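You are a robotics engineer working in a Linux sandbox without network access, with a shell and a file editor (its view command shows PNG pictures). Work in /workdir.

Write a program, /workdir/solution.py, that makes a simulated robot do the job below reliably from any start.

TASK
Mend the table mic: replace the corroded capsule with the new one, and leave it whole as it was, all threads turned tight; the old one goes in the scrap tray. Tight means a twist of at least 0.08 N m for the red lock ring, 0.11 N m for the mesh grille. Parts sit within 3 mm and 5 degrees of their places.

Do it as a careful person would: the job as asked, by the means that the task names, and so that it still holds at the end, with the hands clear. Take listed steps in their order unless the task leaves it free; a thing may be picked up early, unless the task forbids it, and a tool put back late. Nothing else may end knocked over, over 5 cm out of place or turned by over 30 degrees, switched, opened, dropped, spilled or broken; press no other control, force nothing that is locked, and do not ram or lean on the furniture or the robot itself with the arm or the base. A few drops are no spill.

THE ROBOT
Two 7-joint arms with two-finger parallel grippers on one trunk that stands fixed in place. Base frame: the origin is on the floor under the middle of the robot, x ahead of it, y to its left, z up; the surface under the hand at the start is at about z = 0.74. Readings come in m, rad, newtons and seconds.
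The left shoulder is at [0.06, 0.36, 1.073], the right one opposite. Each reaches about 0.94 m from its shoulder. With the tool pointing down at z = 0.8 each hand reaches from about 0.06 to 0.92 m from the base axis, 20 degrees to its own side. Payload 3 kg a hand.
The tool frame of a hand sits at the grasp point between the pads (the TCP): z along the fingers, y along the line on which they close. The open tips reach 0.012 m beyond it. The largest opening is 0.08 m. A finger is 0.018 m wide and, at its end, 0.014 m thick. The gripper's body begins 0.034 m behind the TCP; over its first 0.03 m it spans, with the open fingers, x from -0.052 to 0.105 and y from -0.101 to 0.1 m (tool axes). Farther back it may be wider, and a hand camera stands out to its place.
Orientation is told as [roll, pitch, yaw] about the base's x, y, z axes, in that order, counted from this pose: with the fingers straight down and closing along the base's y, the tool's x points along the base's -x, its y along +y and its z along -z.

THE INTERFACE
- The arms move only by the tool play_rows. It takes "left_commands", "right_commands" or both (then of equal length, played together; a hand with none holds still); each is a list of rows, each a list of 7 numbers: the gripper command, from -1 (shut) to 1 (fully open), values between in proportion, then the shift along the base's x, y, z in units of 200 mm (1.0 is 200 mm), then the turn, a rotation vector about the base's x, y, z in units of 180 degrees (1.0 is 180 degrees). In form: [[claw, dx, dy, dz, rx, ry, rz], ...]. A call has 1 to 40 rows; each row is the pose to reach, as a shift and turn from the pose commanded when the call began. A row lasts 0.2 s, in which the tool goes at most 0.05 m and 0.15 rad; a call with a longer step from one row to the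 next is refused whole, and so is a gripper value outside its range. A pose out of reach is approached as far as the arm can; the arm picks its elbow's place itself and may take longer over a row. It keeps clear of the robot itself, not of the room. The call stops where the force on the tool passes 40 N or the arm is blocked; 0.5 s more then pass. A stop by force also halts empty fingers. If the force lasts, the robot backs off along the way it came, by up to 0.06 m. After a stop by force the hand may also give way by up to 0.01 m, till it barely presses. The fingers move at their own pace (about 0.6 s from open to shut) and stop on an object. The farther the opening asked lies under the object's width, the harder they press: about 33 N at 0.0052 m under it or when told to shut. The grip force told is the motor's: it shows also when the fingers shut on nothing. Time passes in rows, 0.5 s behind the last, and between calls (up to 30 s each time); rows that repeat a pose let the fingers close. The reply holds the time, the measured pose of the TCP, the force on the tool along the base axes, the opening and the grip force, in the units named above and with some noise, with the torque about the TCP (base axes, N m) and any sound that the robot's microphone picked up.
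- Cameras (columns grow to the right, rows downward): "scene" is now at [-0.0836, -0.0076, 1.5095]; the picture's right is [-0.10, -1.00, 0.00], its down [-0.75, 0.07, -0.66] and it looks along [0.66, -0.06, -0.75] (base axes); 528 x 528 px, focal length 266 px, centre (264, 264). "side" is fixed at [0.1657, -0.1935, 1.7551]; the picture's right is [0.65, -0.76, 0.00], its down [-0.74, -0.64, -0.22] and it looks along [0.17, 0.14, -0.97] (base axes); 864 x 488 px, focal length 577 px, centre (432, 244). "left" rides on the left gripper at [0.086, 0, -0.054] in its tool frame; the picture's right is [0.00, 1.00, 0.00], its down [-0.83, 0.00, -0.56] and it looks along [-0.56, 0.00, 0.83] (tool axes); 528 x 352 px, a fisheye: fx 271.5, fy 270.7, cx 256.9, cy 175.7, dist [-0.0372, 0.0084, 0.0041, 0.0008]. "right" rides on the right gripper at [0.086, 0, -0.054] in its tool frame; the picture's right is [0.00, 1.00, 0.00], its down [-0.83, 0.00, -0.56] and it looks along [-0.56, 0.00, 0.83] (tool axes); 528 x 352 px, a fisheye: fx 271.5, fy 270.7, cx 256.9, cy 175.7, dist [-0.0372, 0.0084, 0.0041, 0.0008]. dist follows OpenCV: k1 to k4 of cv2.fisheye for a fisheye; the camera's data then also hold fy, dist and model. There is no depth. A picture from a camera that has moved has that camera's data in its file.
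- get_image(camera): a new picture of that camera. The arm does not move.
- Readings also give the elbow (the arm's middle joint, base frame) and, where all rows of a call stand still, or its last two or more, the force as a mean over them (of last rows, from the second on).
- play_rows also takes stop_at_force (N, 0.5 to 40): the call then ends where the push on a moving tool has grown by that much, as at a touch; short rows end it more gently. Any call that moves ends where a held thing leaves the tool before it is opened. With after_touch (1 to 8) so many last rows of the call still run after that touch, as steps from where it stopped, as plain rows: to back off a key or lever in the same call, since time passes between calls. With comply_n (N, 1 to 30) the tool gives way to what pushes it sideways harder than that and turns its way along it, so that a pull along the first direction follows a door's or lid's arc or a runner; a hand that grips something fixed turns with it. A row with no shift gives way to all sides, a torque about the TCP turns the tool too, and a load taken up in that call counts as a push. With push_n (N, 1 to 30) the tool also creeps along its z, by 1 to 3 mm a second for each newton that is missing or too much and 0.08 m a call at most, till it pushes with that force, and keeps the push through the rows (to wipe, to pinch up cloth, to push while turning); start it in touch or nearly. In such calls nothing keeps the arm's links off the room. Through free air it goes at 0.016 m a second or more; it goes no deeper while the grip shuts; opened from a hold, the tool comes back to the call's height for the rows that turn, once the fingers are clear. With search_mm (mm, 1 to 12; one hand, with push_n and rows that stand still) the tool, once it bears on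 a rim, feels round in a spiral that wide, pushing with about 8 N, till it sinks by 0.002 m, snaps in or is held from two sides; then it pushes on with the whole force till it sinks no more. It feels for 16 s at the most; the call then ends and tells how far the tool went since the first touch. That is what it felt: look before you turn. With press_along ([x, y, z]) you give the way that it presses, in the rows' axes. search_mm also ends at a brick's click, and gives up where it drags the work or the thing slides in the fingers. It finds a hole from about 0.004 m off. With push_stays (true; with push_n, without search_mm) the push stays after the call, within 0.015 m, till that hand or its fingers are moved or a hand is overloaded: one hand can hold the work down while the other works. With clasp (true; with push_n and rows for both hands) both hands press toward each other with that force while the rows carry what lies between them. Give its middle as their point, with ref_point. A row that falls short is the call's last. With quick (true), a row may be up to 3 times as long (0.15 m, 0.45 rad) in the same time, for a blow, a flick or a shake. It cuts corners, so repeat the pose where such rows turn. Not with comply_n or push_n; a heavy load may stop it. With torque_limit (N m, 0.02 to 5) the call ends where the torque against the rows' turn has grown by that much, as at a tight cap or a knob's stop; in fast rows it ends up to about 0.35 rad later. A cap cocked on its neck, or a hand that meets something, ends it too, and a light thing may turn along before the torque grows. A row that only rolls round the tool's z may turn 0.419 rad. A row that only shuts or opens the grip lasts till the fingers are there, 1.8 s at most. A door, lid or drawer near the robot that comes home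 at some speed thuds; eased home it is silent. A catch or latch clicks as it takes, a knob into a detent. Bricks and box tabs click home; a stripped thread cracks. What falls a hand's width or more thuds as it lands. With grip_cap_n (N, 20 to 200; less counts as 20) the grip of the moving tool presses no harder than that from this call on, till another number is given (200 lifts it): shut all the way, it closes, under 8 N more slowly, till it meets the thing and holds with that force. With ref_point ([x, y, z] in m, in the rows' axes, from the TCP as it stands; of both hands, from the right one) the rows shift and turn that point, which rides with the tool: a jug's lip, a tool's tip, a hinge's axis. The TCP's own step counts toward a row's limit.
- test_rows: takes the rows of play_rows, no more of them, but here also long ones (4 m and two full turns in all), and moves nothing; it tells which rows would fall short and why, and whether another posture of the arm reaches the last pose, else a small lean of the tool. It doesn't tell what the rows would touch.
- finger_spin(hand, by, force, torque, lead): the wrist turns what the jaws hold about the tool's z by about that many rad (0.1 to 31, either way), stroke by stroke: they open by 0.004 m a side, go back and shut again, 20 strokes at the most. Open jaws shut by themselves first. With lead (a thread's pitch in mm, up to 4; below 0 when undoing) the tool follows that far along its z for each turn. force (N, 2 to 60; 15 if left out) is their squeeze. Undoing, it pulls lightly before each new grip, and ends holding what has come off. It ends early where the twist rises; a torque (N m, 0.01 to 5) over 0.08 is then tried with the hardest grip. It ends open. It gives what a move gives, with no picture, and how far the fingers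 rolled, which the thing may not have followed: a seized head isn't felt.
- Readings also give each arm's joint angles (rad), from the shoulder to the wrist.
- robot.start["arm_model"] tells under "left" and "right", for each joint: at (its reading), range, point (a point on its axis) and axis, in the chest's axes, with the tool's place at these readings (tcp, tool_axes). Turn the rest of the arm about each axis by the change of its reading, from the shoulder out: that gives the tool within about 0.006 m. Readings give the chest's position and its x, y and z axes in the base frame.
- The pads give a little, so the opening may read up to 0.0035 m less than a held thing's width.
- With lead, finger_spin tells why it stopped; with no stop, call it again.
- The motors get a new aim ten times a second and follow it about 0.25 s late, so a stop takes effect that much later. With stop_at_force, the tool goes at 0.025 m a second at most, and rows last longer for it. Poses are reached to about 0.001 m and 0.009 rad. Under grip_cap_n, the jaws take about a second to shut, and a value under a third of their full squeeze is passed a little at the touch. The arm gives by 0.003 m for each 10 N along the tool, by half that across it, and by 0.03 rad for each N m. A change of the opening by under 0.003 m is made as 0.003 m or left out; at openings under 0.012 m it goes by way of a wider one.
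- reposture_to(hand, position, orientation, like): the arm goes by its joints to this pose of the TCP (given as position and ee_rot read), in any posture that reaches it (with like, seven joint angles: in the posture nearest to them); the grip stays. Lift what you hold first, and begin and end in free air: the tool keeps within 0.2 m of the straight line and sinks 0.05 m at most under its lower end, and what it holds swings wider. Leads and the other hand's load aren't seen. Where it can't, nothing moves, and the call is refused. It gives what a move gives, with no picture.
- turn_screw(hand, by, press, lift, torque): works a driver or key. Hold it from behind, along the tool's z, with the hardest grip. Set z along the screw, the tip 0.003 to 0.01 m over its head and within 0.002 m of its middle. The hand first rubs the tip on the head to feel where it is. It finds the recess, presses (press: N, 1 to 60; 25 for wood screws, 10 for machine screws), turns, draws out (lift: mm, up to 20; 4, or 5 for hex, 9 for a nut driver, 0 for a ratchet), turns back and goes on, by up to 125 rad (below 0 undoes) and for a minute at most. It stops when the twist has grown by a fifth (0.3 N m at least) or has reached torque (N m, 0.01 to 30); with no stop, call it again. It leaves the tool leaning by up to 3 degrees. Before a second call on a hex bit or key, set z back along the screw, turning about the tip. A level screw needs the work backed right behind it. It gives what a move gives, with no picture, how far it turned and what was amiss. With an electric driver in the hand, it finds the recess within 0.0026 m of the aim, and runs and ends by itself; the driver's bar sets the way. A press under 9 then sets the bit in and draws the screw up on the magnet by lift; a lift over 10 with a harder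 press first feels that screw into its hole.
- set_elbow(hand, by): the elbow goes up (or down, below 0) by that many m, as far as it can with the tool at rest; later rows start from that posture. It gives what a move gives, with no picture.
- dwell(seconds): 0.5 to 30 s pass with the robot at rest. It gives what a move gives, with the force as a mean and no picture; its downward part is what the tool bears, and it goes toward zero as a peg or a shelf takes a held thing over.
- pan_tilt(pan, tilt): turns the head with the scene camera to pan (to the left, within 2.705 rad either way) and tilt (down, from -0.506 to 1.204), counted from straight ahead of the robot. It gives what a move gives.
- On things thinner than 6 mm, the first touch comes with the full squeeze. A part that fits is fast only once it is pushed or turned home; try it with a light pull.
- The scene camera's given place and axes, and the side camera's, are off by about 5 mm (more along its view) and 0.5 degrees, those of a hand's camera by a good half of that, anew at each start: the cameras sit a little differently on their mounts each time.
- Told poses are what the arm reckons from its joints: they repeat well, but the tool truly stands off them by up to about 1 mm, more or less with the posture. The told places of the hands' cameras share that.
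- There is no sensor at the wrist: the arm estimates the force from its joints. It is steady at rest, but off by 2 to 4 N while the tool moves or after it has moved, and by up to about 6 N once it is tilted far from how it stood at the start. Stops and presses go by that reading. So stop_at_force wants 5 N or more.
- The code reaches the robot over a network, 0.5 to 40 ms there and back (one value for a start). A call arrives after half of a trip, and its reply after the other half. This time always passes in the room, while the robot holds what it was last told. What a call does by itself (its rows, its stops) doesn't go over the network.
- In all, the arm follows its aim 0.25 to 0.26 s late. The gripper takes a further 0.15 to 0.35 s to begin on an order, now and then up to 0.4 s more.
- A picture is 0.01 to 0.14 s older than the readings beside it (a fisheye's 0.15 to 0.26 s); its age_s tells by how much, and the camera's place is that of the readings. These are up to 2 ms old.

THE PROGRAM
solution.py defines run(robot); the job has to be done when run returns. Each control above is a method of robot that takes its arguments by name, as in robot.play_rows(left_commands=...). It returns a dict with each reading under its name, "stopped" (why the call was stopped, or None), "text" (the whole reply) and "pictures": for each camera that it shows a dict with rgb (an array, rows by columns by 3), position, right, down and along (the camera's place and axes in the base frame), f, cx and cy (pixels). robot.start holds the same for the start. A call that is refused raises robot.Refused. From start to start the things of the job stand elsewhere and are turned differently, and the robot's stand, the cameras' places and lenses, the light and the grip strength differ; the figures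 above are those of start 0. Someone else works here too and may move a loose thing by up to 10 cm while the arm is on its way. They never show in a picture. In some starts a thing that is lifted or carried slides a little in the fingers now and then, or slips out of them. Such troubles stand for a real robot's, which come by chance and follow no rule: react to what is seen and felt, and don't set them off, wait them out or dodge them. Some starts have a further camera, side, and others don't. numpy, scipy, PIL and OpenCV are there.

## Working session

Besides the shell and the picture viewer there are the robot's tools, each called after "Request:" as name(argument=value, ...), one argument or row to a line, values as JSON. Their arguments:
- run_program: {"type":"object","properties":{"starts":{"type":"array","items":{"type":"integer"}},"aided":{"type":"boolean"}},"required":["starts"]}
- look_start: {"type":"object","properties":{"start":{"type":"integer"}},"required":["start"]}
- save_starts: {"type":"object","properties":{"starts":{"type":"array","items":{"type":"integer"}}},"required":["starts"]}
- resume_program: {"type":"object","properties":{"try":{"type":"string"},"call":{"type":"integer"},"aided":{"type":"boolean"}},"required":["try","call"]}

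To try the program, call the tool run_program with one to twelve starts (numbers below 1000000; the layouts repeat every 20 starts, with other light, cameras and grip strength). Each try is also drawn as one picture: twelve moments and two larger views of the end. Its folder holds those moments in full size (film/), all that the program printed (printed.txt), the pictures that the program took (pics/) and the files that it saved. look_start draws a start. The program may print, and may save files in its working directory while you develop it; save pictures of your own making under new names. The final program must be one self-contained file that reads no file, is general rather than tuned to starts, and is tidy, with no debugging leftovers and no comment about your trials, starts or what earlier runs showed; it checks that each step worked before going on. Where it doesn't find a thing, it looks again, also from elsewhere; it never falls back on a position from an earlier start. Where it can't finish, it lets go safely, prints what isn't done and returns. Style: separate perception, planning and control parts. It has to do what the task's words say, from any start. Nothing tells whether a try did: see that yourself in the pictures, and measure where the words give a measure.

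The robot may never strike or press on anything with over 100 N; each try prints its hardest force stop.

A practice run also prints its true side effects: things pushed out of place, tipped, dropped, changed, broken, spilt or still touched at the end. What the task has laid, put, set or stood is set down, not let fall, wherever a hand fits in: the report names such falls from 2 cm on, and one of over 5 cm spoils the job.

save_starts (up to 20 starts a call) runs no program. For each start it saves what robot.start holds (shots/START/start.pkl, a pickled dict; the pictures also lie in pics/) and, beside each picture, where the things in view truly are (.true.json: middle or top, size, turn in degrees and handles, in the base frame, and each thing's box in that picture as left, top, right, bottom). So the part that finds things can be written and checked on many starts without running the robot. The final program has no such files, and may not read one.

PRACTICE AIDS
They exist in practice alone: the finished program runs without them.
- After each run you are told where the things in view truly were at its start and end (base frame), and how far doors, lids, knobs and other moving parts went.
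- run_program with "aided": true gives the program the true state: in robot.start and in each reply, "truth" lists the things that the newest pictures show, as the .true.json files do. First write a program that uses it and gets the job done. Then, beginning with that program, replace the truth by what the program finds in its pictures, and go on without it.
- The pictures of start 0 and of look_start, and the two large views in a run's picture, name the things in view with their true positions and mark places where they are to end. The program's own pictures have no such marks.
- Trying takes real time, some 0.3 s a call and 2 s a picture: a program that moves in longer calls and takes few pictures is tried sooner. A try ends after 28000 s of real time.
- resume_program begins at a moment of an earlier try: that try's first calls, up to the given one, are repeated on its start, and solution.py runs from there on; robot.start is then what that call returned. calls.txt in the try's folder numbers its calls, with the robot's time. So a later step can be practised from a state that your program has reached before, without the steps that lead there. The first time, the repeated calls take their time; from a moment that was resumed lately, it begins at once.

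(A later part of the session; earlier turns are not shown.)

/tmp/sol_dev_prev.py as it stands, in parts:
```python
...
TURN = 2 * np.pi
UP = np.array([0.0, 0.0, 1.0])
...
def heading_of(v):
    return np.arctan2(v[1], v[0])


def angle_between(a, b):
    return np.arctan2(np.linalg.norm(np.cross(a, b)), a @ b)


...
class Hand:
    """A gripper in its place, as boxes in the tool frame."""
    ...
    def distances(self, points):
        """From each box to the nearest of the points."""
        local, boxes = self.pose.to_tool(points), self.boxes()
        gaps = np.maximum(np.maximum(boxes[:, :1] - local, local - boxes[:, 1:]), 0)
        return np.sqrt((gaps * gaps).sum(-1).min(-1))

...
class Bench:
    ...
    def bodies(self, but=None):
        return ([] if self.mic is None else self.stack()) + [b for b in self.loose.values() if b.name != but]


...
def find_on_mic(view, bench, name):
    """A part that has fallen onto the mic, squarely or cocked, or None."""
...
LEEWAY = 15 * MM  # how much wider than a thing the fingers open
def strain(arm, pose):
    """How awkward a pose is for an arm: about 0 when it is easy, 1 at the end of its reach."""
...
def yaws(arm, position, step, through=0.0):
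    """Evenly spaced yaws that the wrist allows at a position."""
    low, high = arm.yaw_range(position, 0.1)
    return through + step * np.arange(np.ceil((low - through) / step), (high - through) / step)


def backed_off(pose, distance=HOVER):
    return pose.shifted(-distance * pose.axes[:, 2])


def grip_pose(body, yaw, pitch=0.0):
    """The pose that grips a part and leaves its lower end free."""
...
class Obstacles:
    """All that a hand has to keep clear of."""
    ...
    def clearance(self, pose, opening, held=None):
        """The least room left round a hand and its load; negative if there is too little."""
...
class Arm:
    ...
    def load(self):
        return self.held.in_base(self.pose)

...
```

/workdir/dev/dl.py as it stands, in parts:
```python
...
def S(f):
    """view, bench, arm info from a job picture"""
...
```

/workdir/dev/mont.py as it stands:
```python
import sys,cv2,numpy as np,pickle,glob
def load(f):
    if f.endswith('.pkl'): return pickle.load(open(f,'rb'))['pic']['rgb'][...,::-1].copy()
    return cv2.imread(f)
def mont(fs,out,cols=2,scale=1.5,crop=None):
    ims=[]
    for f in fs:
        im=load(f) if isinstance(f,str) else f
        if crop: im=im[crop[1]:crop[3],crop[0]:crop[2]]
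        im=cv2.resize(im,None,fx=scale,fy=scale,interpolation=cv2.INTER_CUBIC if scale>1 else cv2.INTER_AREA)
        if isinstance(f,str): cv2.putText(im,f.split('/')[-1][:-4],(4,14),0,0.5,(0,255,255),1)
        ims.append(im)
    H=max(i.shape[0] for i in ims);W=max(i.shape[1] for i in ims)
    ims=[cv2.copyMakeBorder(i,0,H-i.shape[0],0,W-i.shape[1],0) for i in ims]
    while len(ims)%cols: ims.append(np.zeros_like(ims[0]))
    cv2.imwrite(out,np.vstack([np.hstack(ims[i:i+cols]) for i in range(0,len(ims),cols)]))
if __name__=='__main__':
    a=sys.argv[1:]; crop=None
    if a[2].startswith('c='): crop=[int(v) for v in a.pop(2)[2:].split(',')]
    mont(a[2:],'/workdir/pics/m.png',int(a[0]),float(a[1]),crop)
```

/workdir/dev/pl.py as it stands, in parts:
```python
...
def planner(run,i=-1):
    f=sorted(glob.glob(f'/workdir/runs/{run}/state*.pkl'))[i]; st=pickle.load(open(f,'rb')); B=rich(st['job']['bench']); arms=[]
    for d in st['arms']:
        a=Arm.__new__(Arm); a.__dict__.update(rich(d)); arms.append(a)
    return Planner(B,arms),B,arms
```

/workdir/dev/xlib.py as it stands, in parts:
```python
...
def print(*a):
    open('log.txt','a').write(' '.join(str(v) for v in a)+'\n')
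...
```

Request:
run_program(
  starts=[3000,3001,3002,3003,3004,3005,3006,3007,3008,3009],
  aided=true,
)

```text
start 3000: the program ran to its end; ended at 981 s after 538 calls; force stops 0; side effects: none; picture: runs/045_start3000/film.png
truly, at the start (base frame, m): new capsule middle [0.346, -0.232, 0.76], turned 147.0 degrees; mesh grille middle [0.32, -0.145, 0.868], turned -90.0 degrees; scrap tray top [0.475, 0.185, 0.753], turned -90.0 degrees; microphone leaflet middle [0.675, -0.025, 0.873], turned -90.0 degrees; table mic middle [0.32, -0.145, 0.8], turned -90.0 degrees; scrap tray middle [0.475, 0.185, 0.76], turned -90.0 degrees
truly, at the end (base frame, m): new capsule middle [0.323, -0.147, 0.86], turned -90.0 degrees; mesh grille middle [0.323, -0.147, 0.868], turned -26.0 degrees; corroded capsule middle [0.483, 0.183, 0.764], turned 152.0 degrees; scrap tray top [0.477, 0.184, 0.753], turned -90.0 degrees; teal band t-shirt middle [0.627, 0.569, 0.776], its own corners (two of the hem, then the upper outer ends) [[0.623, 0.648, 0.745], [0.631, 0.576, 0.745], [0.529, 0.52, 0.745], [0.704, 0.624, 0.745]], the middle of its top edge [0.604, 0.485, 0.749], 21% lying open; shirt basket middle [0.618, 0.572, 0.785], turned 180.0 degrees; cooler cool button middle [0.648, -0.7, 0.76], slid to -0.0 (shut 0.0, open 0.001); cooler speed button middle [0.618, -0.731, 0.76], slid to -0.0 (shut 0.0, open 0.001); cooler swing button middle [0.677, -0.669, 0.76], slid to -0.0 (shut 0.0, open 0.001)
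truly, parts that move: cooler swing button slides from 0 (shut) to 1 (open) mm: -0 at the start, -0 to -0 on the way, -0 at the end; cooler cool button slides from 0 (shut) to 1 (open) mm: -0 at the start, -0 to -0 on the way, -0 at the end; cooler speed button slides from 0 (shut) to 1 (open) mm: -0 at the start, -0 to -0 on the way, -0 at the end; cooler power button slides from 0 (shut) to 1 (open) mm: -0 at the start, -0 to -0 on the way, -0 at the end
Setback: the ring slipped out of the fingers
Setback: the old capsule slipped out of the fingers
Setback: the old capsule had to be moved for the left hand
Setback: the new capsule had to be moved for a better grip
Setback: the ring had to be moved for a better grip
The ring is tight at 0.40 N m.
The grille is tight at 0.42 N m.
The mic is mended.

start 3001: the program ran to its end; ended at 1905 s after 1034 calls; force stops 0; side effects: none; picture: runs/045_start3001/film.png
truly, at the start (base frame, m): new capsule middle [0.601, -0.247, 0.751], turned -68.0 degrees; mesh grille middle [0.42, -0.045, 0.868], turned -90.0 degrees; scrap tray top [0.575, 0.285, 0.753], turned -90.0 degrees; blue project board middle [0.48, 0.075, 0.75], turned -90.0 degrees; scrap tray middle [0.575, 0.285, 0.76], turned -90.0 degrees; table mic middle [0.42, -0.045, 0.8], turned -90.0 degrees; microphone leaflet middle [0.775, 0.075, 0.873], turned -90.0 degrees
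truly, at the end (base frame, m): yellow foam liner middle [0.477, 0.311, 0.764], turned -89.0 degrees; new capsule middle [0.163, 0.012, 0.057], turned -28.0 degrees; red lock ring middle [0.661, -0.041, 0.747], turned -58.0 degrees; mesh grille middle [0.53, 0.101, 0.783], turned -37.0 degrees; corroded capsule middle [0.572, 0.282, 0.771], turned -83.0 degrees; scrap tray top [0.575, 0.285, 0.753], turned -90.0 degrees; scrap tray middle [0.575, 0.285, 0.76], turned -90.0 degrees
truly, parts that move: cooler swing button slides from 0 (shut) to 1 (open) mm: -0 at the start, -0 to -0 on the way, -0 at the end; cooler cool button slides from 0 (shut) to 1 (open) mm: -0 at the start, -0 to -0 on the way, -0 at the end; cooler speed button slides from 0 (shut) to 1 (open) mm: -0 at the start, -0 to -0 on the way, -0 at the end; seventh cooler louvre turns from 0 (shut) to 35 (open) degrees: 0 at the start, 0 to 0 on the way, 0 at the end; sixth cooler louvre turns from 0 (shut) to 35 (open) degrees: 0 at the start, 0 to 0 on the way, 0 at the end; cooler power button slides from 0 (shut) to 1 (open) mm: -0 at the start, -0 to -0 on the way, -0 at the end; fifth cooler louvre turns from 0 (shut) to 35 (open) degrees: 0 at the start, 0 to 0 on the way, 0 at the end; fourth cooler louvre turns from 0 (shut) to 35 (open) degrees: 0 at the start, 0 to 0 on the way, 0 at the end
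Setback: the ring slipped out of the fingers
Setback: the new capsule slipped out of the fingers
Setback: the new capsule is not to be found
Setback: the new capsule is not to be found
Setback: the new capsule is not to be found
Setback: the new capsule is not to be found
Setback: the new capsule is not to be found
Setback: the new capsule is not to be found
Setback: the new capsule is not to be found
Not done: the new capsule has not been fitted; the ring has not been fitted; the foam has not been fitted; the grille has not been fitted.

start 3002: the program ran to its end; ended at 503 s after 235 calls; force stops 0; side effects: none; picture: runs/045_start3002/film.png
truly, at the start (base frame, m): new capsule middle [0.414, -0.297, 0.76], turned 146.0 degrees; mesh grille middle [0.32, -0.145, 0.868], turned -90.0 degrees; scrap tray top [0.475, 0.185, 0.753], turned -90.0 degrees; microphone leaflet middle [0.675, -0.025, 0.873], turned -90.0 degrees; scrap tray middle [0.475, 0.185, 0.76], turned -90.0 degrees; blue project board middle [0.38, -0.025, 0.75], turned -90.0 degrees; cooler swing button middle [0.677, -0.669, 0.76], slid to -0.0 (shut 0.0, open 0.001); cooler cool button middle [0.648, -0.7, 0.76], slid to -0.0 (shut 0.0, open 0.001); cooler speed button middle [0.618, -0.731, 0.76], slid to -0.0 (shut 0.0, open 0.001); cooler power button middle [0.589, -0.763, 0.76], slid to -0.0 (shut 0.0, open 0.001); table mic middle [0.32, -0.145, 0.8], turned -90.0 degrees
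truly, at the end (base frame, m): yellow foam liner middle [0.277, -0.09, 0.765], turned -124.0 degrees; new capsule middle [0.415, -0.296, 0.76], turned 96.0 degrees; red lock ring middle [0.381, 0.165, 0.756], turned -24.0 degrees; mesh grille middle [0.434, 0.014, 0.783], turned -23.0 degrees; corroded capsule middle [0.322, -0.153, 0.865], turned -56.0 degrees; scrap tray top [0.475, 0.185, 0.753], turned -90.0 degrees; teal band t-shirt middle [0.627, 0.569, 0.776], its own corners (two of the hem, then the upper outer ends) [[0.623, 0.648, 0.745], [0.631, 0.576, 0.745], [0.529, 0.52, 0.745], [0.704, 0.624, 0.745]], the middle of its top edge [0.604, 0.485, 0.749], 21% lying open; shirt basket middle [0.618, 0.572, 0.785], turned 180.0 degrees; cooler cool button middle [0.648, -0.7, 0.76], slid to -0.0 (shut 0.0, open 0.001); cooler speed button middle [0.618, -0.731, 0.76], slid to -0.0 (shut 0.0, open 0.001); cooler swing button middle [0.677, -0.669, 0.76], slid to -0.0 (shut 0.0, open 0.001)
truly, parts that move: cooler swing button slides from 0 (shut) to 1 (open) mm: -0 at the start, -0 to -0 on the way, -0 at the end; cooler cool button slides from 0 (shut) to 1 (open) mm: -0 at the start, -0 to -0 on the way, -0 at the end; cooler speed button slides from 0 (shut) to 1 (open) mm: -0 at the start, -0 to -0 on the way, -0 at the end; cooler power button slides from 0 (shut) to 1 (open) mm: -0 at the start, -0 to -0 on the way, -0 at the end
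Setback: the foam slipped out of the fingers
Setback: the old capsule slipped out of the fingers
Setback: no pose for the next step is within reach
Setback: no pose for the next step is within reach
Setback: no pose for the next step is within reach
Setback: no pose for the next step is within reach
Setback: no pose for the next step is within reach
Setback: no pose for the next step is within reach
Setback: no pose for the next step is within reach
Not done: the old capsule is not in the tray; the new capsule has not been fitted; the ring has not been fitted; the foam has not been fitted; the grille has not been fitted.

start 3003: the program ran to its end; ended at 954 s after 551 calls; force stops 0; side effects: none; picture: runs/045_start3003/film.png
truly, at the start (base frame, m): new capsule middle [0.433, -0.1, 0.76], turned -59.0 degrees; mesh grille middle [0.32, 0.005, 0.868], turned -90.0 degrees; scrap tray top [0.475, 0.335, 0.753], turned -90.0 degrees; microphone leaflet middle [0.675, 0.125, 0.873], turned -90.0 degrees; scrap tray middle [0.475, 0.335, 0.76], turned -90.0 degrees; table mic middle [0.32, 0.005, 0.8], turned -90.0 degrees
truly, at the end (base frame, m): new capsule middle [0.322, 0.006, 0.86], turned -148.0 degrees; mesh grille middle [0.322, 0.006, 0.868], turned -67.0 degrees; corroded capsule middle [0.477, 0.334, 0.771], turned -90.0 degrees; scrap tray top [0.475, 0.335, 0.753], turned -90.0 degrees; scrap tray middle [0.475, 0.335, 0.76], turned -90.0 degrees; cooler power button middle [0.589, -0.613, 0.76], slid to -0.0 (shut 0.0, open 0.001); cooler speed button middle [0.618, -0.582, 0.76], slid to -0.0 (shut 0.0, open 0.001); cooler cool button middle [0.648, -0.55, 0.76], slid to -0.0 (shut 0.0, open 0.001); cooler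 swing button middle [0.677, -0.519, 0.76], slid to -0.0 (shut 0.0, open 0.001); teal band t-shirt middle [0.628, 0.719, 0.776], its own corners (two of the hem, then the upper outer ends) [[0.623, 0.798, 0.745], [0.631, 0.726, 0.745], [0.529, 0.669, 0.745], [0.704, 0.773, 0.745]], the middle of its top edge [0.605, 0.635, 0.749], 21% lying open; shirt basket middle [0.618, 0.722, 0.785], turned 180.0 degrees
truly, parts that move: cooler power button slides from 0 (shut) to 1 (open) mm: -0 at the start, -0 to -0 on the way, -0 at the end; cooler speed button slides from 0 (shut) to 1 (open) mm: -0 at the start, -0 to -0 on the way, -0 at the end; cooler cool button slides from 0 (shut) to 1 (open) mm: -0 at the start, -0 to -0 on the way, -0 at the end; cooler swing button slides from 0 (shut) to 1 (open) mm: -0 at the start, -0 to -0 on the way, -0 at the end
Setback: the ring slipped out of the fingers
Setback: the new capsule slipped out of the fingers
Setback: the new capsule slipped out of the fingers
Setback: the grille had to be moved out of the way
Setback: the ring had to be moved for a better grip
The ring is tight at 0.38 N m.
The grille is tight at 0.49 N m.
The mic is mended.

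start 3004: the program ran to its end; ended at 895 s after 506 calls; force stops 0; side effects: none; picture: runs/045_start3004/film.png
truly, at the start (base frame, m): new capsule middle [0.605, -0.251, 0.76], turned -135.0 degrees; mesh grille middle [0.47, -0.145, 0.868], turned -90.0 degrees; scrap tray top [0.625, 0.185, 0.753], turned -90.0 degrees; table mic middle [0.47, -0.145, 0.8], turned -90.0 degrees; scrap tray middle [0.625, 0.185, 0.76], turned -90.0 degrees; blue project board middle [0.53, -0.025, 0.75], turned -90.0 degrees; microphone leaflet middle [0.825, -0.025, 0.873], turned -90.0 degrees
truly, at the end (base frame, m): new capsule middle [0.472, -0.146, 0.86], turned 33.0 degrees; mesh grille middle [0.472, -0.146, 0.868], turned -38.0 degrees; corroded capsule middle [0.622, 0.183, 0.764], turned 179.0 degrees; scrap tray top [0.625, 0.185, 0.753], turned -90.0 degrees
Setback: the foam slipped out of the fingers
Setback: the old capsule slipped out of the fingers
Setback: the new capsule had to be moved for a better grip
The ring is tight at 0.48 N m.
Setback: the foam had to be moved for a better grip
The grille is tight at 0.47 N m.
The mic is mended.

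start 3005: the program ran to its end; ended at 925 s after 512 calls; force stops 0; side effects: none; picture: runs/045_start3005/film.png
truly, at the start (base frame, m): new capsule middle [0.483, -0.285, 0.76], turned 126.0 degrees; mesh grille middle [0.42, -0.145, 0.868], turned -90.0 degrees; scrap tray top [0.575, 0.185, 0.753], turned -90.0 degrees; scrap tray middle [0.575, 0.185, 0.76], turned -90.0 degrees; microphone leaflet middle [0.775, -0.025, 0.873], turned -90.0 degrees; blue project board middle [0.48, -0.025, 0.75], turned -90.0 degrees; table mic middle [0.42, -0.145, 0.8], turned -90.0 degrees
truly, at the end (base frame, m): new capsule middle [0.419, -0.141, 0.86], turned -50.0 degrees; mesh grille middle [0.419, -0.141, 0.868], turned -35.0 degrees; corroded capsule middle [0.576, 0.188, 0.764], turned 59.0 degrees; scrap tray top [0.575, 0.185, 0.753], turned -90.0 degrees; teal band t-shirt middle [0.727, 0.569, 0.776], its own corners (two of the hem, then the upper outer ends) [[0.723, 0.648, 0.745], [0.731, 0.576, 0.745], [0.629, 0.52, 0.745], [0.804, 0.624, 0.745]], the middle of its top edge [0.704, 0.485, 0.749], 21% lying open; shirt basket middle [0.718, 0.572, 0.785], turned 180.0 degrees
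Setback: the foam slipped out of the fingers
Setback: the old capsule slipped out of the fingers
Setback: the old capsule had to be moved for the left hand
The ring is tight at 0.34 N m.
Setback: the grille is no longer as it was
Setback: the foam had to be moved for a better grip
The grille is tight at 0.32 N m.
The mic is mended.

start 3006: the program ran to its end; ended at 1129 s after 512 calls; force stops 0; side effects: none; picture: runs/045_start3006/film.png
truly, at the start (base frame, m): new capsule middle [0.659, -0.284, 0.76], turned -43.0 degrees; mesh grille middle [0.52, -0.195, 0.868], turned -90.0 degrees; scrap tray top [0.675, 0.135, 0.753], turned -90.0 degrees; blue project board middle [0.58, -0.075, 0.75], turned -90.0 degrees; table mic middle [0.52, -0.195, 0.8], turned -90.0 degrees
truly, at the end (base frame, m): yellow foam liner middle [0.76, -0.119, 0.759], turned -88.0 degrees; new capsule middle [0.521, -0.197, 0.86], turned -57.0 degrees; red lock ring middle [0.505, -0.143, 0.764], turned -144.0 degrees; mesh grille middle [0.608, -0.015, 0.783], turned -36.0 degrees; corroded capsule middle [0.673, 0.134, 0.771], turned -90.0 degrees; scrap tray top [0.675, 0.135, 0.753], turned -90.0 degrees
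Setback: the foam slipped out of the fingers
Setback: the ring slipped out of the fingers
Setback: the ring does not look the same twice
Setback: the ring does not look the same twice
Setback: the ring does not look the same twice
Setback: the ring does not look the same twice
Setback: the ring does not look the same twice
Setback: the ring does not look the same twice
Setback: the ring does not look the same twice
Not done: the ring has not been fitted; the foam has not been fitted; the grille has not been fitted.

start 3007: the program ran to its end; ended at 934 s after 504 calls; force stops 0; side effects: none; picture: runs/045_start3007/film.png
truly, at the start (base frame, m): new capsule middle [0.465, -0.277, 0.76], turned 168.0 degrees; mesh grille middle [0.32, -0.195, 0.868], turned -90.0 degrees; scrap tray top [0.475, 0.135, 0.753], turned -90.0 degrees; microphone leaflet middle [0.675, -0.075, 0.873], turned -90.0 degrees; table mic middle [0.32, -0.195, 0.8], turned -90.0 degrees; scrap tray middle [0.475, 0.135, 0.76], turned -90.0 degrees; blue project board middle [0.38, -0.075, 0.75], turned -90.0 degrees
truly, at the end (base frame, m): new capsule middle [0.32, -0.194, 0.86], turned -70.0 degrees; mesh grille middle [0.32, -0.194, 0.868], turned -54.0 degrees; corroded capsule middle [0.469, 0.138, 0.771], turned -90.0 degrees; scrap tray top [0.475, 0.135, 0.753], turned -90.0 degrees; teal band t-shirt middle [0.627, 0.519, 0.776], its own corners (two of the hem, then the upper outer ends) [[0.623, 0.598, 0.745], [0.631, 0.526, 0.745], [0.529, 0.47, 0.745], [0.704, 0.574, 0.745]], the middle of its top edge [0.604, 0.435, 0.749], 21% lying open; shirt basket middle [0.618, 0.522, 0.785], turned 180.0 degrees
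Setback: the foam slipped out of the fingers
Setback: the new capsule slipped out of the fingers
Setback: the new capsule had to be moved for a better grip
The ring is tight at 0.47 N m.
Setback: the foam had to be moved for a better grip
The grille is tight at 0.46 N m.
The mic is mended.

start 3008: the program ran to its end; ended at 1701 s after 906 calls; force stops 0; side effects: mic new on the floor; picture: runs/045_start3008/film.png
truly, at the start (base frame, m): new capsule middle [0.465, -0.192, 0.76], turned 116.0 degrees; mesh grille middle [0.32, -0.095, 0.868], turned -90.0 degrees; scrap tray top [0.475, 0.235, 0.753], turned -90.0 degrees; blue project board middle [0.38, 0.025, 0.75], turned -90.0 degrees; table mic middle [0.32, -0.095, 0.8], turned -90.0 degrees; microphone leaflet middle [0.675, 0.025, 0.873], turned -90.0 degrees; scrap tray middle [0.475, 0.235, 0.76], turned -90.0 degrees; cooler swing button middle [0.677, -0.619, 0.76], slid to -0.0 (shut 0.0, open 0.001); cooler cool button middle [0.648, -0.65, 0.76], slid to -0.0 (shut 0.0, open 0.001)
truly, at the end (base frame, m): yellow foam liner middle [0.38, 0.194, 0.764], turned -90.0 degrees; new capsule middle [0.286, -0.141, 0.011], turned -20.0 degrees; red lock ring middle [0.273, 0.066, 0.756], turned -25.0 degrees; mesh grille middle [0.425, 0.054, 0.783], turned -14.0 degrees; corroded capsule middle [0.546, -0.097, 0.754], turned -91.0 degrees; scrap tray top [0.475, 0.235, 0.753], turned -90.0 degrees; teal band t-shirt middle [0.627, 0.619, 0.776], its own corners (two of the hem, then the upper outer ends) [[0.623, 0.698, 0.745], [0.631, 0.626, 0.745], [0.529, 0.57, 0.745], [0.704, 0.674, 0.745]], the middle of its top edge [0.604, 0.535, 0.749], 21% lying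 open; shirt basket middle [0.618, 0.622, 0.785], turned 180.0 degrees; cooler speed button middle [0.618, -0.681, 0.76], slid to -0.0 (shut 0.0, open 0.001); cooler power button middle [0.589, -0.713, 0.76], slid to -0.0 (shut 0.0, open 0.001); cooler cool button middle [0.648, -0.65, 0.76], slid to -0.0 (shut 0.0, open 0.001); cooler swing button middle [0.677, -0.619, 0.76], slid to -0.0 (shut 0.0, open 0.001); scrap tray middle [0.475, 0.235, 0.76], turned -90.0 degrees
truly, parts that move: cooler swing button slides from 0 (shut) to 1 (open) mm: -0 at the start, -0 to -0 on the way, -0 at the end; cooler cool button slides from 0 (shut) to 1 (open) mm: -0 at the start, -0 to -0 on the way, -0 at the end; cooler speed button slides from 0 (shut) to 1 (open) mm: -0 at the start, -0 to -0 on the way, -0 at the end; cooler power button slides from 0 (shut) to 1 (open) mm: -0 at the start, -0 to -0 on the way, -0 at the end
Setback: the grille slipped out of the fingers
Setback: the old capsule slipped out of the fingers
Setback: the new capsule slipped out of the fingers
Setback: the new capsule slipped out of the fingers
Setback: the new capsule slipped out of the fingers
Setback: the new capsule is not to be found
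Setback: the new capsule is not to be found
Setback: the new capsule is not to be found
Setback: the new capsule is not to be found
Setback: the new capsule is not to be found
Setback: the new capsule is not to be found
Setback: the new capsule is not to be found
Not done: the old capsule is not in the tray; the new capsule has not been fitted; the ring has not been fitted; the foam has not been fitted; the grille has not been fitted.

start 3009: the program ran to its end; ended at 979 s after 502 calls; force stops 0; side effects: none; picture: runs/045_start3009/film.png
truly, at the start (base frame, m): new capsule middle [0.618, -0.199, 0.76], turned -32.0 degrees; mesh grille middle [0.47, -0.045, 0.868], turned -90.0 degrees; scrap tray top [0.625, 0.285, 0.753], turned -90.0 degrees; scrap tray middle [0.625, 0.285, 0.76], turned -90.0 degrees; table mic middle [0.47, -0.045, 0.8], turned -90.0 degrees; blue project board middle [0.53, 0.075, 0.75], turned -90.0 degrees; microphone leaflet middle [0.825, 0.075, 0.873], turned -90.0 degrees
truly, at the end (base frame, m): new capsule middle [0.471, -0.045, 0.86], turned -36.0 degrees; mesh grille middle [0.471, -0.045, 0.868], turned -44.0 degrees; corroded capsule middle [0.625, 0.28, 0.764], turned 179.0 degrees; scrap tray top [0.625, 0.285, 0.753], turned -90.0 degrees
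truly, parts that move: seventh cooler louvre turns from 0 (shut) to 35 (open) degrees: 0 at the start, 0 to 0 on the way, 0 at the end; cooler cool button slides from 0 (shut) to 1 (open) mm: -0 at the start, -0 to -0 on the way, -0 at the end; sixth cooler louvre turns from 0 (shut) to 35 (open) degrees: 0 at the start, 0 to 0 on the way, 0 at the end
Setback: the foam slipped out of the fingers
Setback: the old capsule slipped out of the fingers
Setback: the new capsule had to be moved for a better grip
The ring is tight at 0.34 N m.
Setback: the foam had to be moved for a better grip
The grille is tight at 0.54 N m.
The mic is mended.
```

```bash
cd /workdir; cat /tmp/t18_new.txt; for s in 3001 3002 3008; do echo "== $s"; grep -nE "INJECT|!!!!!|=====|T (new|corr)" runs/045_start$s/log.txt | cut -c1-150 | head -48; done
```

```text
search grille {'false': 67, 'none': 49, 'ok': 63, 'tilt': 15}
search foam {'none': 140, 'ok': 49, 'tilt': 1}
search ring {'false': 4, 'none': 162, 'ok': 30, 'tilt': 1}
search old capsule {'false': 59, 'none': 112, 'ok': 32, 'tilt': 5}
search new capsule {'none': 149, 'ok': 40, 'tilt': 1}
known grille {'false': 8, 'none': 35, 'ok': 80, 'tilt': 3}
known foam {'none': 44, 'ok': 50}
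known ring {'none': 25, 'ok': 31}
known old capsule {'false': 26, 'none': 79, 'ok': 39, 'tilt': 2}
known new capsule {'none': 32, 'ok': 43}
cpu 1.5181751872018967
== 3001
1:===== find_bench []
2:===== calibrate ['right']
6:      T new capsule [0.601, -0.247, 0.751] yaw -68.0 tilt 98
31:===== calibrate ['left']
54:===== search ['new capsule']
62:===== take_off ['grille']
104:===== take_off ['foam']
122:      T corroded capsule [0.42, -0.045, 0.86] yaw -90.0 tilt 0
140:===== take_off ['ring']
170:      T corroded capsule [0.42, -0.043, 0.86] yaw -83.0 tilt 1
176:INJECT ring gap [ 0.657 -0.037  0.794]
178:!!!!! the ring slipped out of the fingers
183:===== search ['ring']
225:===== take_off ['old capsule']
241:      T corroded capsule [0.421, -0.042, 0.872] yaw -83.0 tilt 0
246:      T corroded capsule [0.572, 0.283, 0.893] yaw -83.0 tilt 0
259:      T corroded capsule [0.572, 0.282, 0.771] yaw -83.0 tilt 0
261:===== put_on ['new capsule']
278:INJECT new capsule foot [ 0.366 -0.051  0.794]
280:!!!!! the new capsule slipped out of the fingers
285:===== search ['new capsule']
288:      T new capsule [0.163, 0.012, 0.056] yaw -29.0 tilt 98
494:!!!!! the new capsule is not to be found
498:===== search ['new capsule']
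707:!!!!! the new capsule is not to be found
711:===== search ['new capsule']
921:!!!!! the new capsule is not to be found
925:===== search ['new capsule']
1133:!!!!! the new capsule is not to be found
1137:===== search ['new capsule']
1350:!!!!! the new capsule is not to be found
1354:===== search ['new capsule']
1563:!!!!! the new capsule is not to be found
1567:===== search ['new capsule']
1774:!!!!! the new capsule is not to be found
== 3002
1:===== find_bench []
2:===== calibrate ['right']
6:      T new capsule [0.414, -0.297, 0.76] yaw 146.0 tilt 98
32:===== calibrate ['left']
55:===== search ['new capsule']
65:===== take_off ['grille']
109:===== take_off ['foam']
127:      T corroded capsule [0.32, -0.145, 0.86] yaw -90.0 tilt 0
132:INJECT foam foot [ 0.281 -0.107  0.794]
134:!!!!! the foam slipped out of the fingers
139:===== search ['foam']
173:===== take_off ['ring']
218:===== take_off ['old capsule']
234:      T corroded capsule [0.32, -0.147, 0.873] yaw -90.0 tilt 0
237:!!!!! the old capsule slipped out of the fingers
242:===== search ['old capsule']
245:      T corroded capsule [0.322, -0.153, 0.865] yaw -56.0 tilt 31
265:!!!!! no pose for the next step is within reach
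266:===== search ['old capsule']
288:!!!!! no pose for the next step is within reach
289:===== search ['old capsule']
311:!!!!! no pose for the next step is within reach
312:===== search ['old capsule']
334:!!!!! no pose for the next step is within reach
335:===== search ['old capsule']
357:!!!!! no pose for the next step is within reach
358:===== search ['old capsule']
379:!!!!! no pose for the next step is within reach
380:===== search ['old capsule']
402:!!!!! no pose for the next step is within reach
== 3008
1:===== find_bench []
2:===== calibrate ['right']
6:      T new capsule [0.465, -0.192, 0.76] yaw 116.0 tilt 98
31:===== calibrate ['left']
54:===== search ['new capsule']
63:===== take_off ['grille']
91:!!!!! the grille slipped out of the fingers
96:===== search ['grille']
135:===== take_off ['foam']
152:      T corroded capsule [0.32, -0.095, 0.86] yaw -90.0 tilt 0
170:===== take_off ['ring']
217:===== take_off ['old capsule']
237:      T corroded capsule [0.32, -0.095, 0.872] yaw -89.0 tilt 0
242:INJECT old capsule gap [ 0.559 -0.098  0.794]
244:!!!!! the old capsule slipped out of the fingers
249:===== search ['old capsule']
252:      T corroded capsule [0.546, -0.097, 0.754] yaw -91.0 tilt 68
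324:===== scrap []
341:!!!!! the new capsule slipped out of the fingers
346:===== search ['new capsule']
349:      T new capsule [0.417, -0.219, 0.76] yaw 129.0 tilt 98
395:===== scrap []
414:!!!!! the new capsule slipped out of the fingers
419:===== search ['new capsule']
422:      T new capsule [0.453, -0.205, 0.76] yaw 127.0 tilt 98
467:===== search ['grille']
481:===== scrap []
499:INJECT new capsule foot [ 0.276 -0.059  0.794]
501:!!!!! the new capsule slipped out of the fingers
508:===== search ['new capsule']
512:      T new capsule [0.286, -0.141, 0.011] yaw -20.0 tilt 98
702:!!!!! the new capsule is not to be found
705:===== search ['new capsule']
897:!!!!! the new capsule is not to be found
900:===== search ['new capsule']
1093:!!!!! the new capsule is not to be found
1096:===== search ['new capsule']
1289:!!!!! the new capsule is not to be found
1292:===== search ['new capsule']
1488:!!!!! the new capsule is not to be found
1491:===== search ['new capsule']
1681:!!!!! the new capsule is not to be found
1684:===== search ['new capsule']
1878:!!!!! the new capsule is not to be found
```

```bash
cd /workdir/dev; cat dl.py; python3 - <<'EOF'
import pickle
R=pickle.load(open('/tmp/t18_1.pkl','rb')); O=pickle.load(open('/tmp/t18_2.pkl','rb'))
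old={(r[0],r[1],r[3]):r[2] for r in O}
from collections import Counter
for mode,name in (('known','old capsule'),('search','old capsule'),('search','ring'),('known','grille')):
    print(mode,name)
    print([ (r[3][-22:-4],r[5]) for r in R if r[:3]==(mode,name,'false') and old.get((r[0],r[1],r[3]))!='false'][:14])
EOF
```

```text
import sys,glob,pickle,os,json
src=''.join(open('/workdir/src/'+f).read() for f in sorted(os.listdir('/workdir/src')) if f[1]=='_' and f[0]<'y' and f.endswith('.py'))
exec(compile(src,'sol','exec'))
from mont import mont
NOTES=[]
def NOTE(*a): NOTES.append(a)
np.set_printoptions(suppress=True,precision=2,linewidth=200)
def hand_of(rep,side):
    ax=Rotation.from_euler('xyz',rep[side+'_ee_rot']).as_matrix()@FINGERS_DOWN
    return Hand(Pose.of(rep[side+'_position'],ax,0),rep[side+'_width'])
def V(f,e=np.zeros(6)):
    f=sorted(glob.glob('/workdir/runs/'+f+'*.pkl'))[0]; d=pickle.load(open(f,'rb'))
    v=View(d['pic'],[hand_of(d['reply'],s) for s in ('left','right')] if 'scene' not in f else [],e); v.truth=d['truth']; v.file=f; v.reply=d['reply']; return v
def T(v,name):
    for t in v.truth or []:
        if name in t['name'] and 'centre' in t: return np.array(t['centre'])
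def overlay(v,bodies,size=400,focus=None,pad=8):
    P=[v.outline(b,bodies) for b in bodies]; uv=v.project(np.vstack([p[0] for p in P])); n=np.vstack([p[1] for p in P])
    f=uv if focus is None else v.project(focus.outline(v.eye,0.002)[0])
    if not len(uv): return np.zeros((size,size,3),np.uint8)
    off,w=v.photo.nearest_edges(uv,n,1.5); c=(f.max(0)+f.min(0))/2; R=(f.max(0)-f.min(0)).max()/2+pad; k=size/2/R
    M=np.array([[k,0,size/2-k*c[0]],[0,k,size/2-k*c[1]]]); im=v.picture['rgb'][...,::-1]/255.; im=im/np.percentile(im,99)
    im=cv2.warpAffine((255*np.clip(im,0,1)**0.7).astype(np.uint8),M,(size,size),flags=cv2.INTER_CUBIC)
    for p,o,ww in zip(uv,off,w): cv2.circle(im,tuple(np.round((p-c)*k+size/2).astype(int)),1,(0,255,0) if ww>0.2 and abs(o)<0.8 else (0,0,255),-1)
    return im
def show(ims,cols=4): mont(ims,'/workdir/pics/m.png',cols,1)
def reshape(name,sec):
    sh=SHAPES[name]; SHAPES[name]=Shape(*[(r,z,c,k) for (r,z),c,k in zip(sec,sh.creases,sh.colours)])
def profile_fit(name,scenes,groups,reach=2,sig=0.6):
    """groups: list of (coord, [corner indices]) that move together; scenes: (view,bodies)"""
    sh=SHAPES[name]; J=[];r=[];W=[]
    for v,bodies in scenes:
        bodies=[Body(b.name,b.base,b.axis) for b in bodies]
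        for b in bodies:
            if b.name!=name: continue
            P,n=v.outline(b,bodies)
            if not len(P): continue
            uv=v.project(P); off,w=v.photo.nearest_edges(uv,n,reach); rz=np.stack(b.polar(P),1)
            A=sh.section[:-1]; D=np.diff(sh.section,axis=0); t=np.clip(((rz[:,None]-A)*D).sum(2)/((D*D).sum(1)+1e-15),0,1)
            i=np.linalg.norm(A+t[...,None]*D-rz[:,None],axis=2).argmin(1); t=t[np.arange(len(i)),i]
            out=unit(P-b.base-rz[:,1:]*b.axis); g=[((v.project(P+d*1e-5)-uv)*n).sum(1)/1e-2 for d in (out,b.axis)]
            J.append(np.stack([g[c]*(np.isin(i,ix)*(1-t)+np.isin(i+1,ix)*t) for c,ix in groups],1)); r.append(-off); W.append(w)
    J=np.vstack(J);r=np.concatenate(r);W=np.concatenate(W);d=np.zeros(len(groups))
    for it in range(8):
        w=W/(1+((r+J@d)/0.6)**2)**2; H=J.T@(J*w[:,None]); d=-np.linalg.solve(H/10+np.eye(len(d))/sig**2,J.T@(w*r)/10)
    sec=sh.section/MM
    for (c,ix),dd in zip(groups,d): sec[ix,c]+=dd
    reshape(name,sec); return sec
def DRAW(s): LAST.append(s)
LAST=[]
def S(f):
    """view, bench, arm info from a job picture"""
    f=sorted(glob.glob('/workdir/runs/'+f+'*.pkl'))[0]; d=pickle.load(open(f,'rb')); st=d['state']; side='left' if f.endswith('left.pkl') else 'right'
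    B=Bench(Slab(*st['board'])); B.tray=st['tray'] and Slab(*st['tray']); B.mic=st['mic']; B.mounted=st['mounted']; B.loose={k:Body(k,*v) for k,v in st['loose'].items()}
    hands={}
    for s in ('left','right'):
        h=hand_of(d['reply'],s); hands[s]=Hand(h.pose.shifted(-st['arms'][s]['pos']),h.opening)
    a=st['arms'][side]; pic={**d['pic'],'position':d['pic']['position']-a['pos'],'rgb':d['pic']['rgb']/tint_of(f,side)}
    v=View(pic,[hands[side],hands['left' if side=='right' else 'right']],a['cam']); v.truth=d['truth']; v.file=f
    v.load=a['held'] and Body(*a['held']).in_base(hands[side].pose)
    return v,B
def rgb(v): return v.picture['rgb'][...,::-1].clip(0,255).astype(np.uint8).copy()
def tint_of(f,side):
    run=os.path.dirname(f)
    if not open(run+'/log.txt').readline().startswith('===== find_bench'):
        run=[r for r in sorted(glob.glob('/workdir/runs/*_'+run.split('_')[-1]))][0]
    return colour_cast(cv2.imread(run+f'/pics/000_{side}.png')[...,::-1])
known old capsule
[('art1010/x044_right', ([0.1, 0.25], 0.62)), ('art1015/x052_right', ([0.1, 0.24], 0.62)), ('art1016/x044_right', ([0.1, 0.25], 0.62)), ('art1016/x060_right', ([0.1, 0.24], 0.64)), ('art1017/x052_right', ([0.1, 0.26], 0.66)), ('art1017/x060_right', ([0.1, 0.25], 0.66)), ('art1018/x068_right', ([0.1, 0.24], 0.62)), ('art1021/x064_right', ([0.1, 0.26], 0.67)), ('art1022/x060_right', ([0.1, 0.25], 0.62)), ('art1022/x068_right', ([0.1, 0.25], 0.62)), ('tart2007/x036_left', ([0.09, -0.22], 0.31)), ('art2007/x044_right', ([0.1, 0.25], 0.65)), ('art2007/x052_right', ([0.1, 0.24], 0.61)), ('art2007/x056_right', ([0.1, 0.24], 0.64))]
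search old capsule
[('art1010/x044_right', ([0.1, 0.25], 0.62)), ('art1010/x052_right', ([0.11, 0.29], 0.7)), ('tart1011/x036_left', ([0.08, -0.22], 0.34)), ('tart1011/x064_left', ([0.08, -0.23], 0.36)), ('art1011/x080_right', ([0.1, 0.24], 0.54)), ('art1011/x092_right', ([0.11, 0.25], 0.68)), ('art1015/x044_right', ([0.1, 0.26], 0.63)), ('art1015/x052_right', ([0.1, 0.24], 0.62)), ('art1015/x060_right', ([-0.19, 0.26], 0.7)), ('tart1016/x008_left', ([0.09, -0.24], 0.37)), ('art1018/x044_right', ([0.1, 0.24], 0.62)), ('art1018/x060_right', ([0.1, 0.25], 0.63)), ('art1018/x068_right', ([0.1, 0.24], 0.62)), ('tart1020/x044_left', ([0.1, -0.23], 0.32))]
search ring
[('art1010/x052_right', ([0.08, 0.33], 0.74)), ('tart1011/x008_left', ([0.33, 0.23], 0.61)), ('art2012/x048_right', ([0.08, 0.32], 0.72)), ('art2015/x052_right', ([0.08, 0.32], 0.72))]
known grille
[('tart1011/x060_left', ([0.16, -0.16], 0.35)), ('tart1015/x024_left', ([0.15, -0.12], 0.32)), ('art1019/x052_right', ([0.05, 0.08], 0.44)), ('tart2006/x036_left', ([-0.05, -0.06], 0.18)), ('tart2016/x036_left', ([-0.03, -0.06], 0.21)), ('tart2016/x040_left', ([-0.03, -0.06], 0.21))]
```

```bash
cd /workdir; sed -n 242,266p runs/045_start3002/log.txt | cut -c1-220; echo; grep -nE "^ring|!!!!|=====|T red" runs/045_start3006/log.txt | sed -n 8,60p | cut -c1-160
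```

```text
===== search ['old capsule']
#174 318.6 l 22 [0.2831, -0.1463, 0.9076] [-0.1, -20.0, 0.1] F [-1.0, 0.63, -1.68] Tz -0.12 w 0.0798 g 0.1   
#175 pic x031 left 
      T corroded capsule [0.322, -0.153, 0.865] yaw -56.0 tilt 31
nest False [(2.1, [0.0, 0.0, 1.0]), (0.3, [0.0, 0.0, 1.0])]
new capsule False [(2.5, [-0.8, 0.5, -0.1]), (2.4, [-0.8, 0.5, -0.1])]
grille False [(1.5, [0.0, 0.0, 1.0]), (1.1, [0.0, 0.0, -1.0])]
grille True [(0.8, [0.7, -0.2, -0.7]), (0.7, [0.8, 0.4, -0.4])]
foam False [(1.9, [-0.8, 0.6, 0.0]), (1.9, [-0.8, 0.6, 0.0])]
mic 0.505 0.684 [ 0. -0. -0.]
fallen on mic old capsule 1.959 [-0.343 -6.444  5.387] 32.330
#176 test_rows every row is in reach cpu 5.7
#177 328.8 l 20 [0.3442, -0.1157, 0.9078] [-125.9, -20.1, 0.1] F [0.76, -0.46, -1.18] Tz 0.03 w 0.0798 g 0.1   
#178 pic x032 left 
nest False [(2.4, [0.0, 0.0, 1.0]), (2.4, [0.0, 0.0, 1.0])]
new capsule False [(2.0, [-0.8, 0.5, -0.1]), (1.9, [-0.8, 0.5, -0.1])]
foam False [(0.9, [0.8, -0.5, 0.0]), (0.9, [0.8, -0.5, 0.0])]
foam True [(0.9, [0.9, -0.2, 0.4]), (0.7, [0.8, -0.0, 0.5])]
mic 0.499 0.684 [0. 0. 0.]
fallen on mic old capsule 1.672 [ 4.481 -3.087  6.42 ] 32.981
#179 test_rows every row is in reach cpu 3.8
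#180 337.4 l 21 [0.4218, 0.5102, 1.0927] [0.0, 0.0, 0.0] F [0.28, -0.52, -1.25] Tz 0.09 w 0.0798 g 0.0   
#181 338.1 l 0 [0.4201, 0.51, 1.0925] [0.0, 0.0, 0.0] F [1.2, -0.3, -1.7] Tz 0.08 w 0.0798 g 0.1 {'hand': 'left', 'position': [0.4201, 0.5098, 1.0929], 'orientation': [0.0, 0.0, 0.0], 'like': [-0.4, -0.5, 0.0, 2.5, 0.0, 
!!!!! no pose for the next step is within reach
===== search ['old capsule']

139:!!!!! the foam slipped out of the fingers
144:===== search ['foam']
195:===== take_off ['ring']
223:      T red lock ring [0.522, -0.196, 0.866] yaw -24.0 tilt 0
230:!!!!! the ring slipped out of the fingers
235:===== search ['ring']
238:      T red lock ring [0.505, -0.142, 0.764] yaw -142.0 tilt 35
267:ring False [(1.1, [0.0, 0.0, 1.0]), (0.6, [0.0, 0.0, -1.0])]
268:ring True [(1.9, [-0.2, 0.6, 0.8]), (1.7, [-0.2, 0.4, 0.9])]
272:ring False [(1.8, [-0.2, 0.6, 0.8]), (0.8, [0.0, 0.0, 1.0])]
273:ring False [(0.8, [0.0, 0.0, 1.0]), (0.5, [0.0, 0.0, -1.0])]
274:ring True [(2.1, [-0.2, 0.5, 0.8]), (2.0, [-0.2, 0.6, 0.8])]
275:===== take_off ['old capsule']
287:ring False [(2.2, [-0.2, 0.5, 0.8]), (0.5, [0.0, 0.0, 1.0])]
315:===== put_on ['new capsule']
362:===== press_capsule []
372:ring False [(2.2, [-0.2, 0.5, 0.8]), (0.5, [0.0, 0.0, 1.0])]
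381:===== put_on ['ring']
393:ring False [(2.2, [-0.2, 0.5, 0.8]), (0.7, [0.0, 0.0, 1.0])]
394:ring False [(2.2, [-0.2, 0.5, 0.8]), (0.7, [0.0, 0.0, 1.0])]
404:ring False [(1.0, [-0.2, 0.5, 0.8]), (0.4, [-0.7, 0.7, 0.0])]
405:ring True [(1.9, [-0.2, 0.6, 0.8]), (1.9, [-0.2, 0.6, 0.8])]
406:ring False [(1.0, [-0.2, 0.5, 0.8]), (0.4, [-0.7, 0.7, 0.0])]
407:ring True [(1.9, [-0.2, 0.6, 0.8]), (1.9, [-0.2, 0.6, 0.8])]
418:ring False [(2.0, [-0.2, 0.6, 0.8]), (0.6, [0.0, 0.0, 1.0])]
419:ring False [(2.0, [-0.2, 0.6, 0.8]), (0.6, [0.0, 0.0, 1.0])]
429:ring False [(2.0, [-0.2, 0.6, 0.8]), (0.3, [0.4, -0.9, -0.0])]
430:ring False [(2.0, [-0.2, 0.6, 0.8]), (0.3, [0.4, -0.9, -0.0])]
441:ring False [(2.1, [-0.2, 0.6, 0.8]), (0.6, [0.0, 0.0, 1.0])]
442:ring False [(2.1, [-0.2, 0.6, 0.8]), (0.6, [0.0, 0.0, 1.0])]
443:!!!!! the ring does not look the same twice
448:===== put_on ['ring']
455:ring False [(2.0, [-0.2, 0.6, 0.8]), (0.3, [0.4, -0.9, -0.0])]
456:ring False [(2.0, [-0.2, 0.6, 0.8]), (0.3, [0.4, -0.9, -0.0])]
467:ring False [(2.1, [-0.2, 0.6, 0.8]), (0.6, [0.0, 0.0, 1.0])]
468:ring False [(2.1, [-0.2, 0.6, 0.8]), (0.6, [0.0, 0.0, 1.0])]
478:ring False [(2.0, [-0.2, 0.6, 0.8]), (0.3, [-0.7, 0.7, 0.0])]
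479:ring False [(2.0, [-0.2, 0.6, 0.8]), (0.3, [-0.7, 0.7, 0.0])]
490:ring False [(2.1, [-0.2, 0.6, 0.8]), (0.7, [0.0, 0.0, 1.0])]
491:ring False [(2.1, [-0.2, 0.6, 0.8]), (0.7, [0.0, 0.0, 1.0])]
501:ring False [(1.9, [-0.2, 0.6, 0.8]), (0.3, [0.4, -0.9, -0.0])]
502:ring False [(1.9, [-0.2, 0.6, 0.8]), (0.3, [0.4, -0.9, -0.0])]
503:!!!!! the ring does not look the same twice
508:===== put_on ['ring']
516:ring False [(2.1, [-0.2, 0.6, 0.8]), (0.5, [0.0, 0.0, 1.0])]
517:ring False [(2.1, [-0.2, 0.6, 0.8]), (0.5, [0.0, 0.0, 1.0])]
527:ring False [(2.0, [-0.2, 0.6, 0.8]), (0.3, [0.4, -0.9, 0.0])]
528:ring False [(2.0, [-0.2, 0.6, 0.8]), (0.3, [0.4, -0.9, 0.0])]
539:ring False [(2.1, [-0.2, 0.6, 0.8]), (0.5, [0.0, 0.0, 1.0])]
540:ring False [(2.1, [-0.2, 0.6, 0.8]), (0.5, [0.0, 0.0, 1.0])]
550:ring False [(1.9, [-0.2, 0.6, 0.8]), (0.3, [-0.7, 0.7, 0.0])]
551:ring False [(1.9, [-0.2, 0.6, 0.8]), (0.3, [-0.7, 0.7, 0.0])]
562:ring False [(1.9, [-0.2, 0.6, 0.8]), (0.6, [0.0, 0.0, 1.0])]
```

```bash
cd /workdir; sed -n 381,443p runs/045_start3006/log.txt | grep -E "^#" | cut -c1-130 | head -30; cat dev/pl.py | head -40
```

```text
#245 469.5 l 23 [0.4199, 0.5103, 1.0928] [-0.2, 0.0, 0.0] F [0.02, 0.03, 1.47] Tz 0.07 w 0.0 g 33.4   
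#246 471.1 l 1 [0.4199, 0.5103, 1.0929] [-0.2, -0.1, 0.0] F [0.11, -0.1, 1.49] Tz 0.08 w 0.0798 g 0.0   
#248 476.3 r 23 [0.4814, -0.1002, 0.8088] [119.9, 54.0, -0.2] F [-0.37, -2.69, -0.99] Tz 0.27 w 0.0801 g 0.1   
#249 477.4 r 1 [0.4814, -0.1002, 0.8089] [119.9, 54.0, -0.2] F [-0.55, -3.05, -0.44] Tz 0.28 w 0.049 g 0.1   
#250 pic x043 right 
#251 test_rows every row is in reach cpu 8.7
#252 491.7 r 25 [0.4193, -0.5098, 1.093] [0.0, 0.3, -0.1] F [0.26, -0.34, -0.72] Tz 0.03 w 0.049 g 0.1   
#253 492.9 r 1 [0.4193, -0.5098, 1.093] [0.0, 0.3, -0.1] F [0.5, -0.42, -0.58] Tz 0.02 w 0.0801 g 0.1   
#255 498.1 l 23 [0.4884, -0.1122, 0.8236] [-60.0, -28.9, 0.1] F [-1.41, -1.0, 0.87] Tz 0.03 w 0.0798 g 0.0   
#256 499.2 l 1 [0.4883, -0.1121, 0.8236] [-60.0, -28.9, 0.1] F [-1.72, -1.17, 0.97] Tz 0.03 w 0.049 g 0.0   
#257 pic x044 left 
#258 test_rows every row is in reach cpu 4.6
#259 509.4 l 25 [0.4195, 0.5101, 1.0926] [-0.1, 0.1, 0.0] F [-0.24, 0.94, 1.06] Tz 0.03 w 0.049 g 0.0   
#260 510.5 l 1 [0.4195, 0.51, 1.0926] [-0.1, 0.1, 0.0] F [-0.2, 0.79, 0.93] Tz 0.04 w 0.0798 g 0.1   
#262 515.7 r 23 [0.4802, -0.1008, 0.8088] [119.9, 53.9, 0.0] F [-0.3, -2.13, -0.67] Tz 0.17 w 0.0801 g 0.1   
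#263 516.9 r 1 [0.4801, -0.1008, 0.8088] [119.9, 53.9, 0.0] F [-0.37, -2.39, -0.28] Tz 0.16 w 0.049 g 0.0   
#264 pic x045 right 
#265 test_rows every row is in reach cpu 8.4
#266 530.9 r 25 [0.4193, -0.5097, 1.0934] [-0.2, 0.2, -0.1] F [0.04, -0.22, -1.47] Tz 0.03 w 0.049 g 0.1   
#267 532.2 r 1 [0.4193, -0.5098, 1.0934] [-0.2, 0.2, -0.1] F [-0.26, -0.35, -1.62] Tz 0.03 w 0.0801 g 0.1   
#269 537.4 l 23 [0.488, -0.1112, 0.8238] [-60.0, -29.0, -0.2] F [-1.59, -0.34, 1.38] Tz -0.08 w 0.0798 g 0.0   
#270 538.5 l 1 [0.488, -0.1111, 0.8238] [-60.0, -29.0, -0.1] F [-1.33, -0.18, 1.4] Tz -0.08 w 0.049 g 0.1   
#271 pic x046 left 
#272 test_rows every row is in reach cpu 2.4
#273 546.7 l 25 [0.4195, 0.5099, 1.0931] [0.0, -0.1, -0.1] F [-0.49, 0.55, 0.81] Tz -0.13 w 0.049 g 0.1   
#274 547.8 l 1 [0.4195, 0.5098, 1.0931] [0.0, -0.1, -0.1] F [-0.39, 0.24, 0.53] Tz -0.13 w 0.0798 g 0.0   
#276 553.0 r 23 [0.481, -0.1006, 0.8088] [120.1, 53.8, 0.0] F [0.67, -2.16, -0.41] Tz 0.06 w 0.0801 g 0.0   
#277 554.1 r 1 [0.481, -0.1007, 0.8088] [120.1, 53.8, 0.0] F [0.78, -2.54, 0.14] Tz 0.06 w 0.049 g 0.1   
#278 pic x047 right 
"""offline job from a state file"""
import sys; sys.path.insert(0,'/workdir/dev')
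from dl import *
def rich(o):
    if isinstance(o, tuple) and o and isinstance(o[0], str) and o[0] == 'obj':
        c = globals()[o[1]]; x = c.__new__(c); x.__dict__.update({k: rich(v) for k, v in o[2].items()}); return x
    if isinstance(o, tuple) and o and isinstance(o[0], str) and o[0] == 'body': return Body(*o[1:])
    if isinstance(o, dict): return {k: rich(v) for k, v in o.items()}
    return o
def planner(run,i=-1):
    f=sorted(glob.glob(f'/workdir/runs/{run}/state*.pkl'))[i]; st=pickle.load(open(f,'rb')); B=rich(st['job']['bench']); arms=[]
    for d in st['arms']:
        a=Arm.__new__(Arm); a.__dict__.update(rich(d)); arms.append(a)
    return Planner(B,arms),B,arms
```

```bash
cd /workdir/dev; cat > t19.py <<'EOF'
from pl import *
P,B,arms=planner('045_start3002')
v,B2=S('045_start3002/x031'); b=find_on_mic(v,B2,'old capsule'); print(b.middle,b.axis)
arm=arms[0]
for sign in (1,-1):
    tilt=angle_between(b.axis,UP)
    for yaw in yaws(arm,b.middle,TURN,heading_of(sign*b.axis)):
        pose=grip_pose(b,yaw,sign*tilt); ob=Obstacles(B,B.bodies())
        print(sign,np.degrees(yaw),strain(arm,pose),ob.clearance(pose,2*b.shape.radius+1.5*LEEWAY),ob.clearance(backed_off(pose),0.04), Hand(pose,0.045).distances(ob.things)*1000)
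print({k:v.middle for k,v in B.loose.items()},B.mic)
EOF
python3 t19.py
```

```text
[ 0.32 -0.15  0.87] [ 0.16 -0.51  0.84]
1 -72.18718404012051 0.7963717119996362 0.012219340837686643 0.061454394451024894 [13.68 31.99 17.13 34.25 51.7  83.7 ]
-1 -252.18718404012048 0.7963717119996362 0.01221934083768664 0.061454394451024866 [17.13 34.25 13.68 31.99 51.7  83.7 ]
{'nest': array([ 0.48, -0.27,  0.75]), 'new capsule': array([ 0.41, -0.3 ,  0.76]), 'grille': array([0.43, 0.01, 0.78]), 'foam': array([ 0.28, -0.09,  0.77]), 'ring': array([0.38, 0.16, 0.76])} [ 0.32 -0.15  0.75]
```

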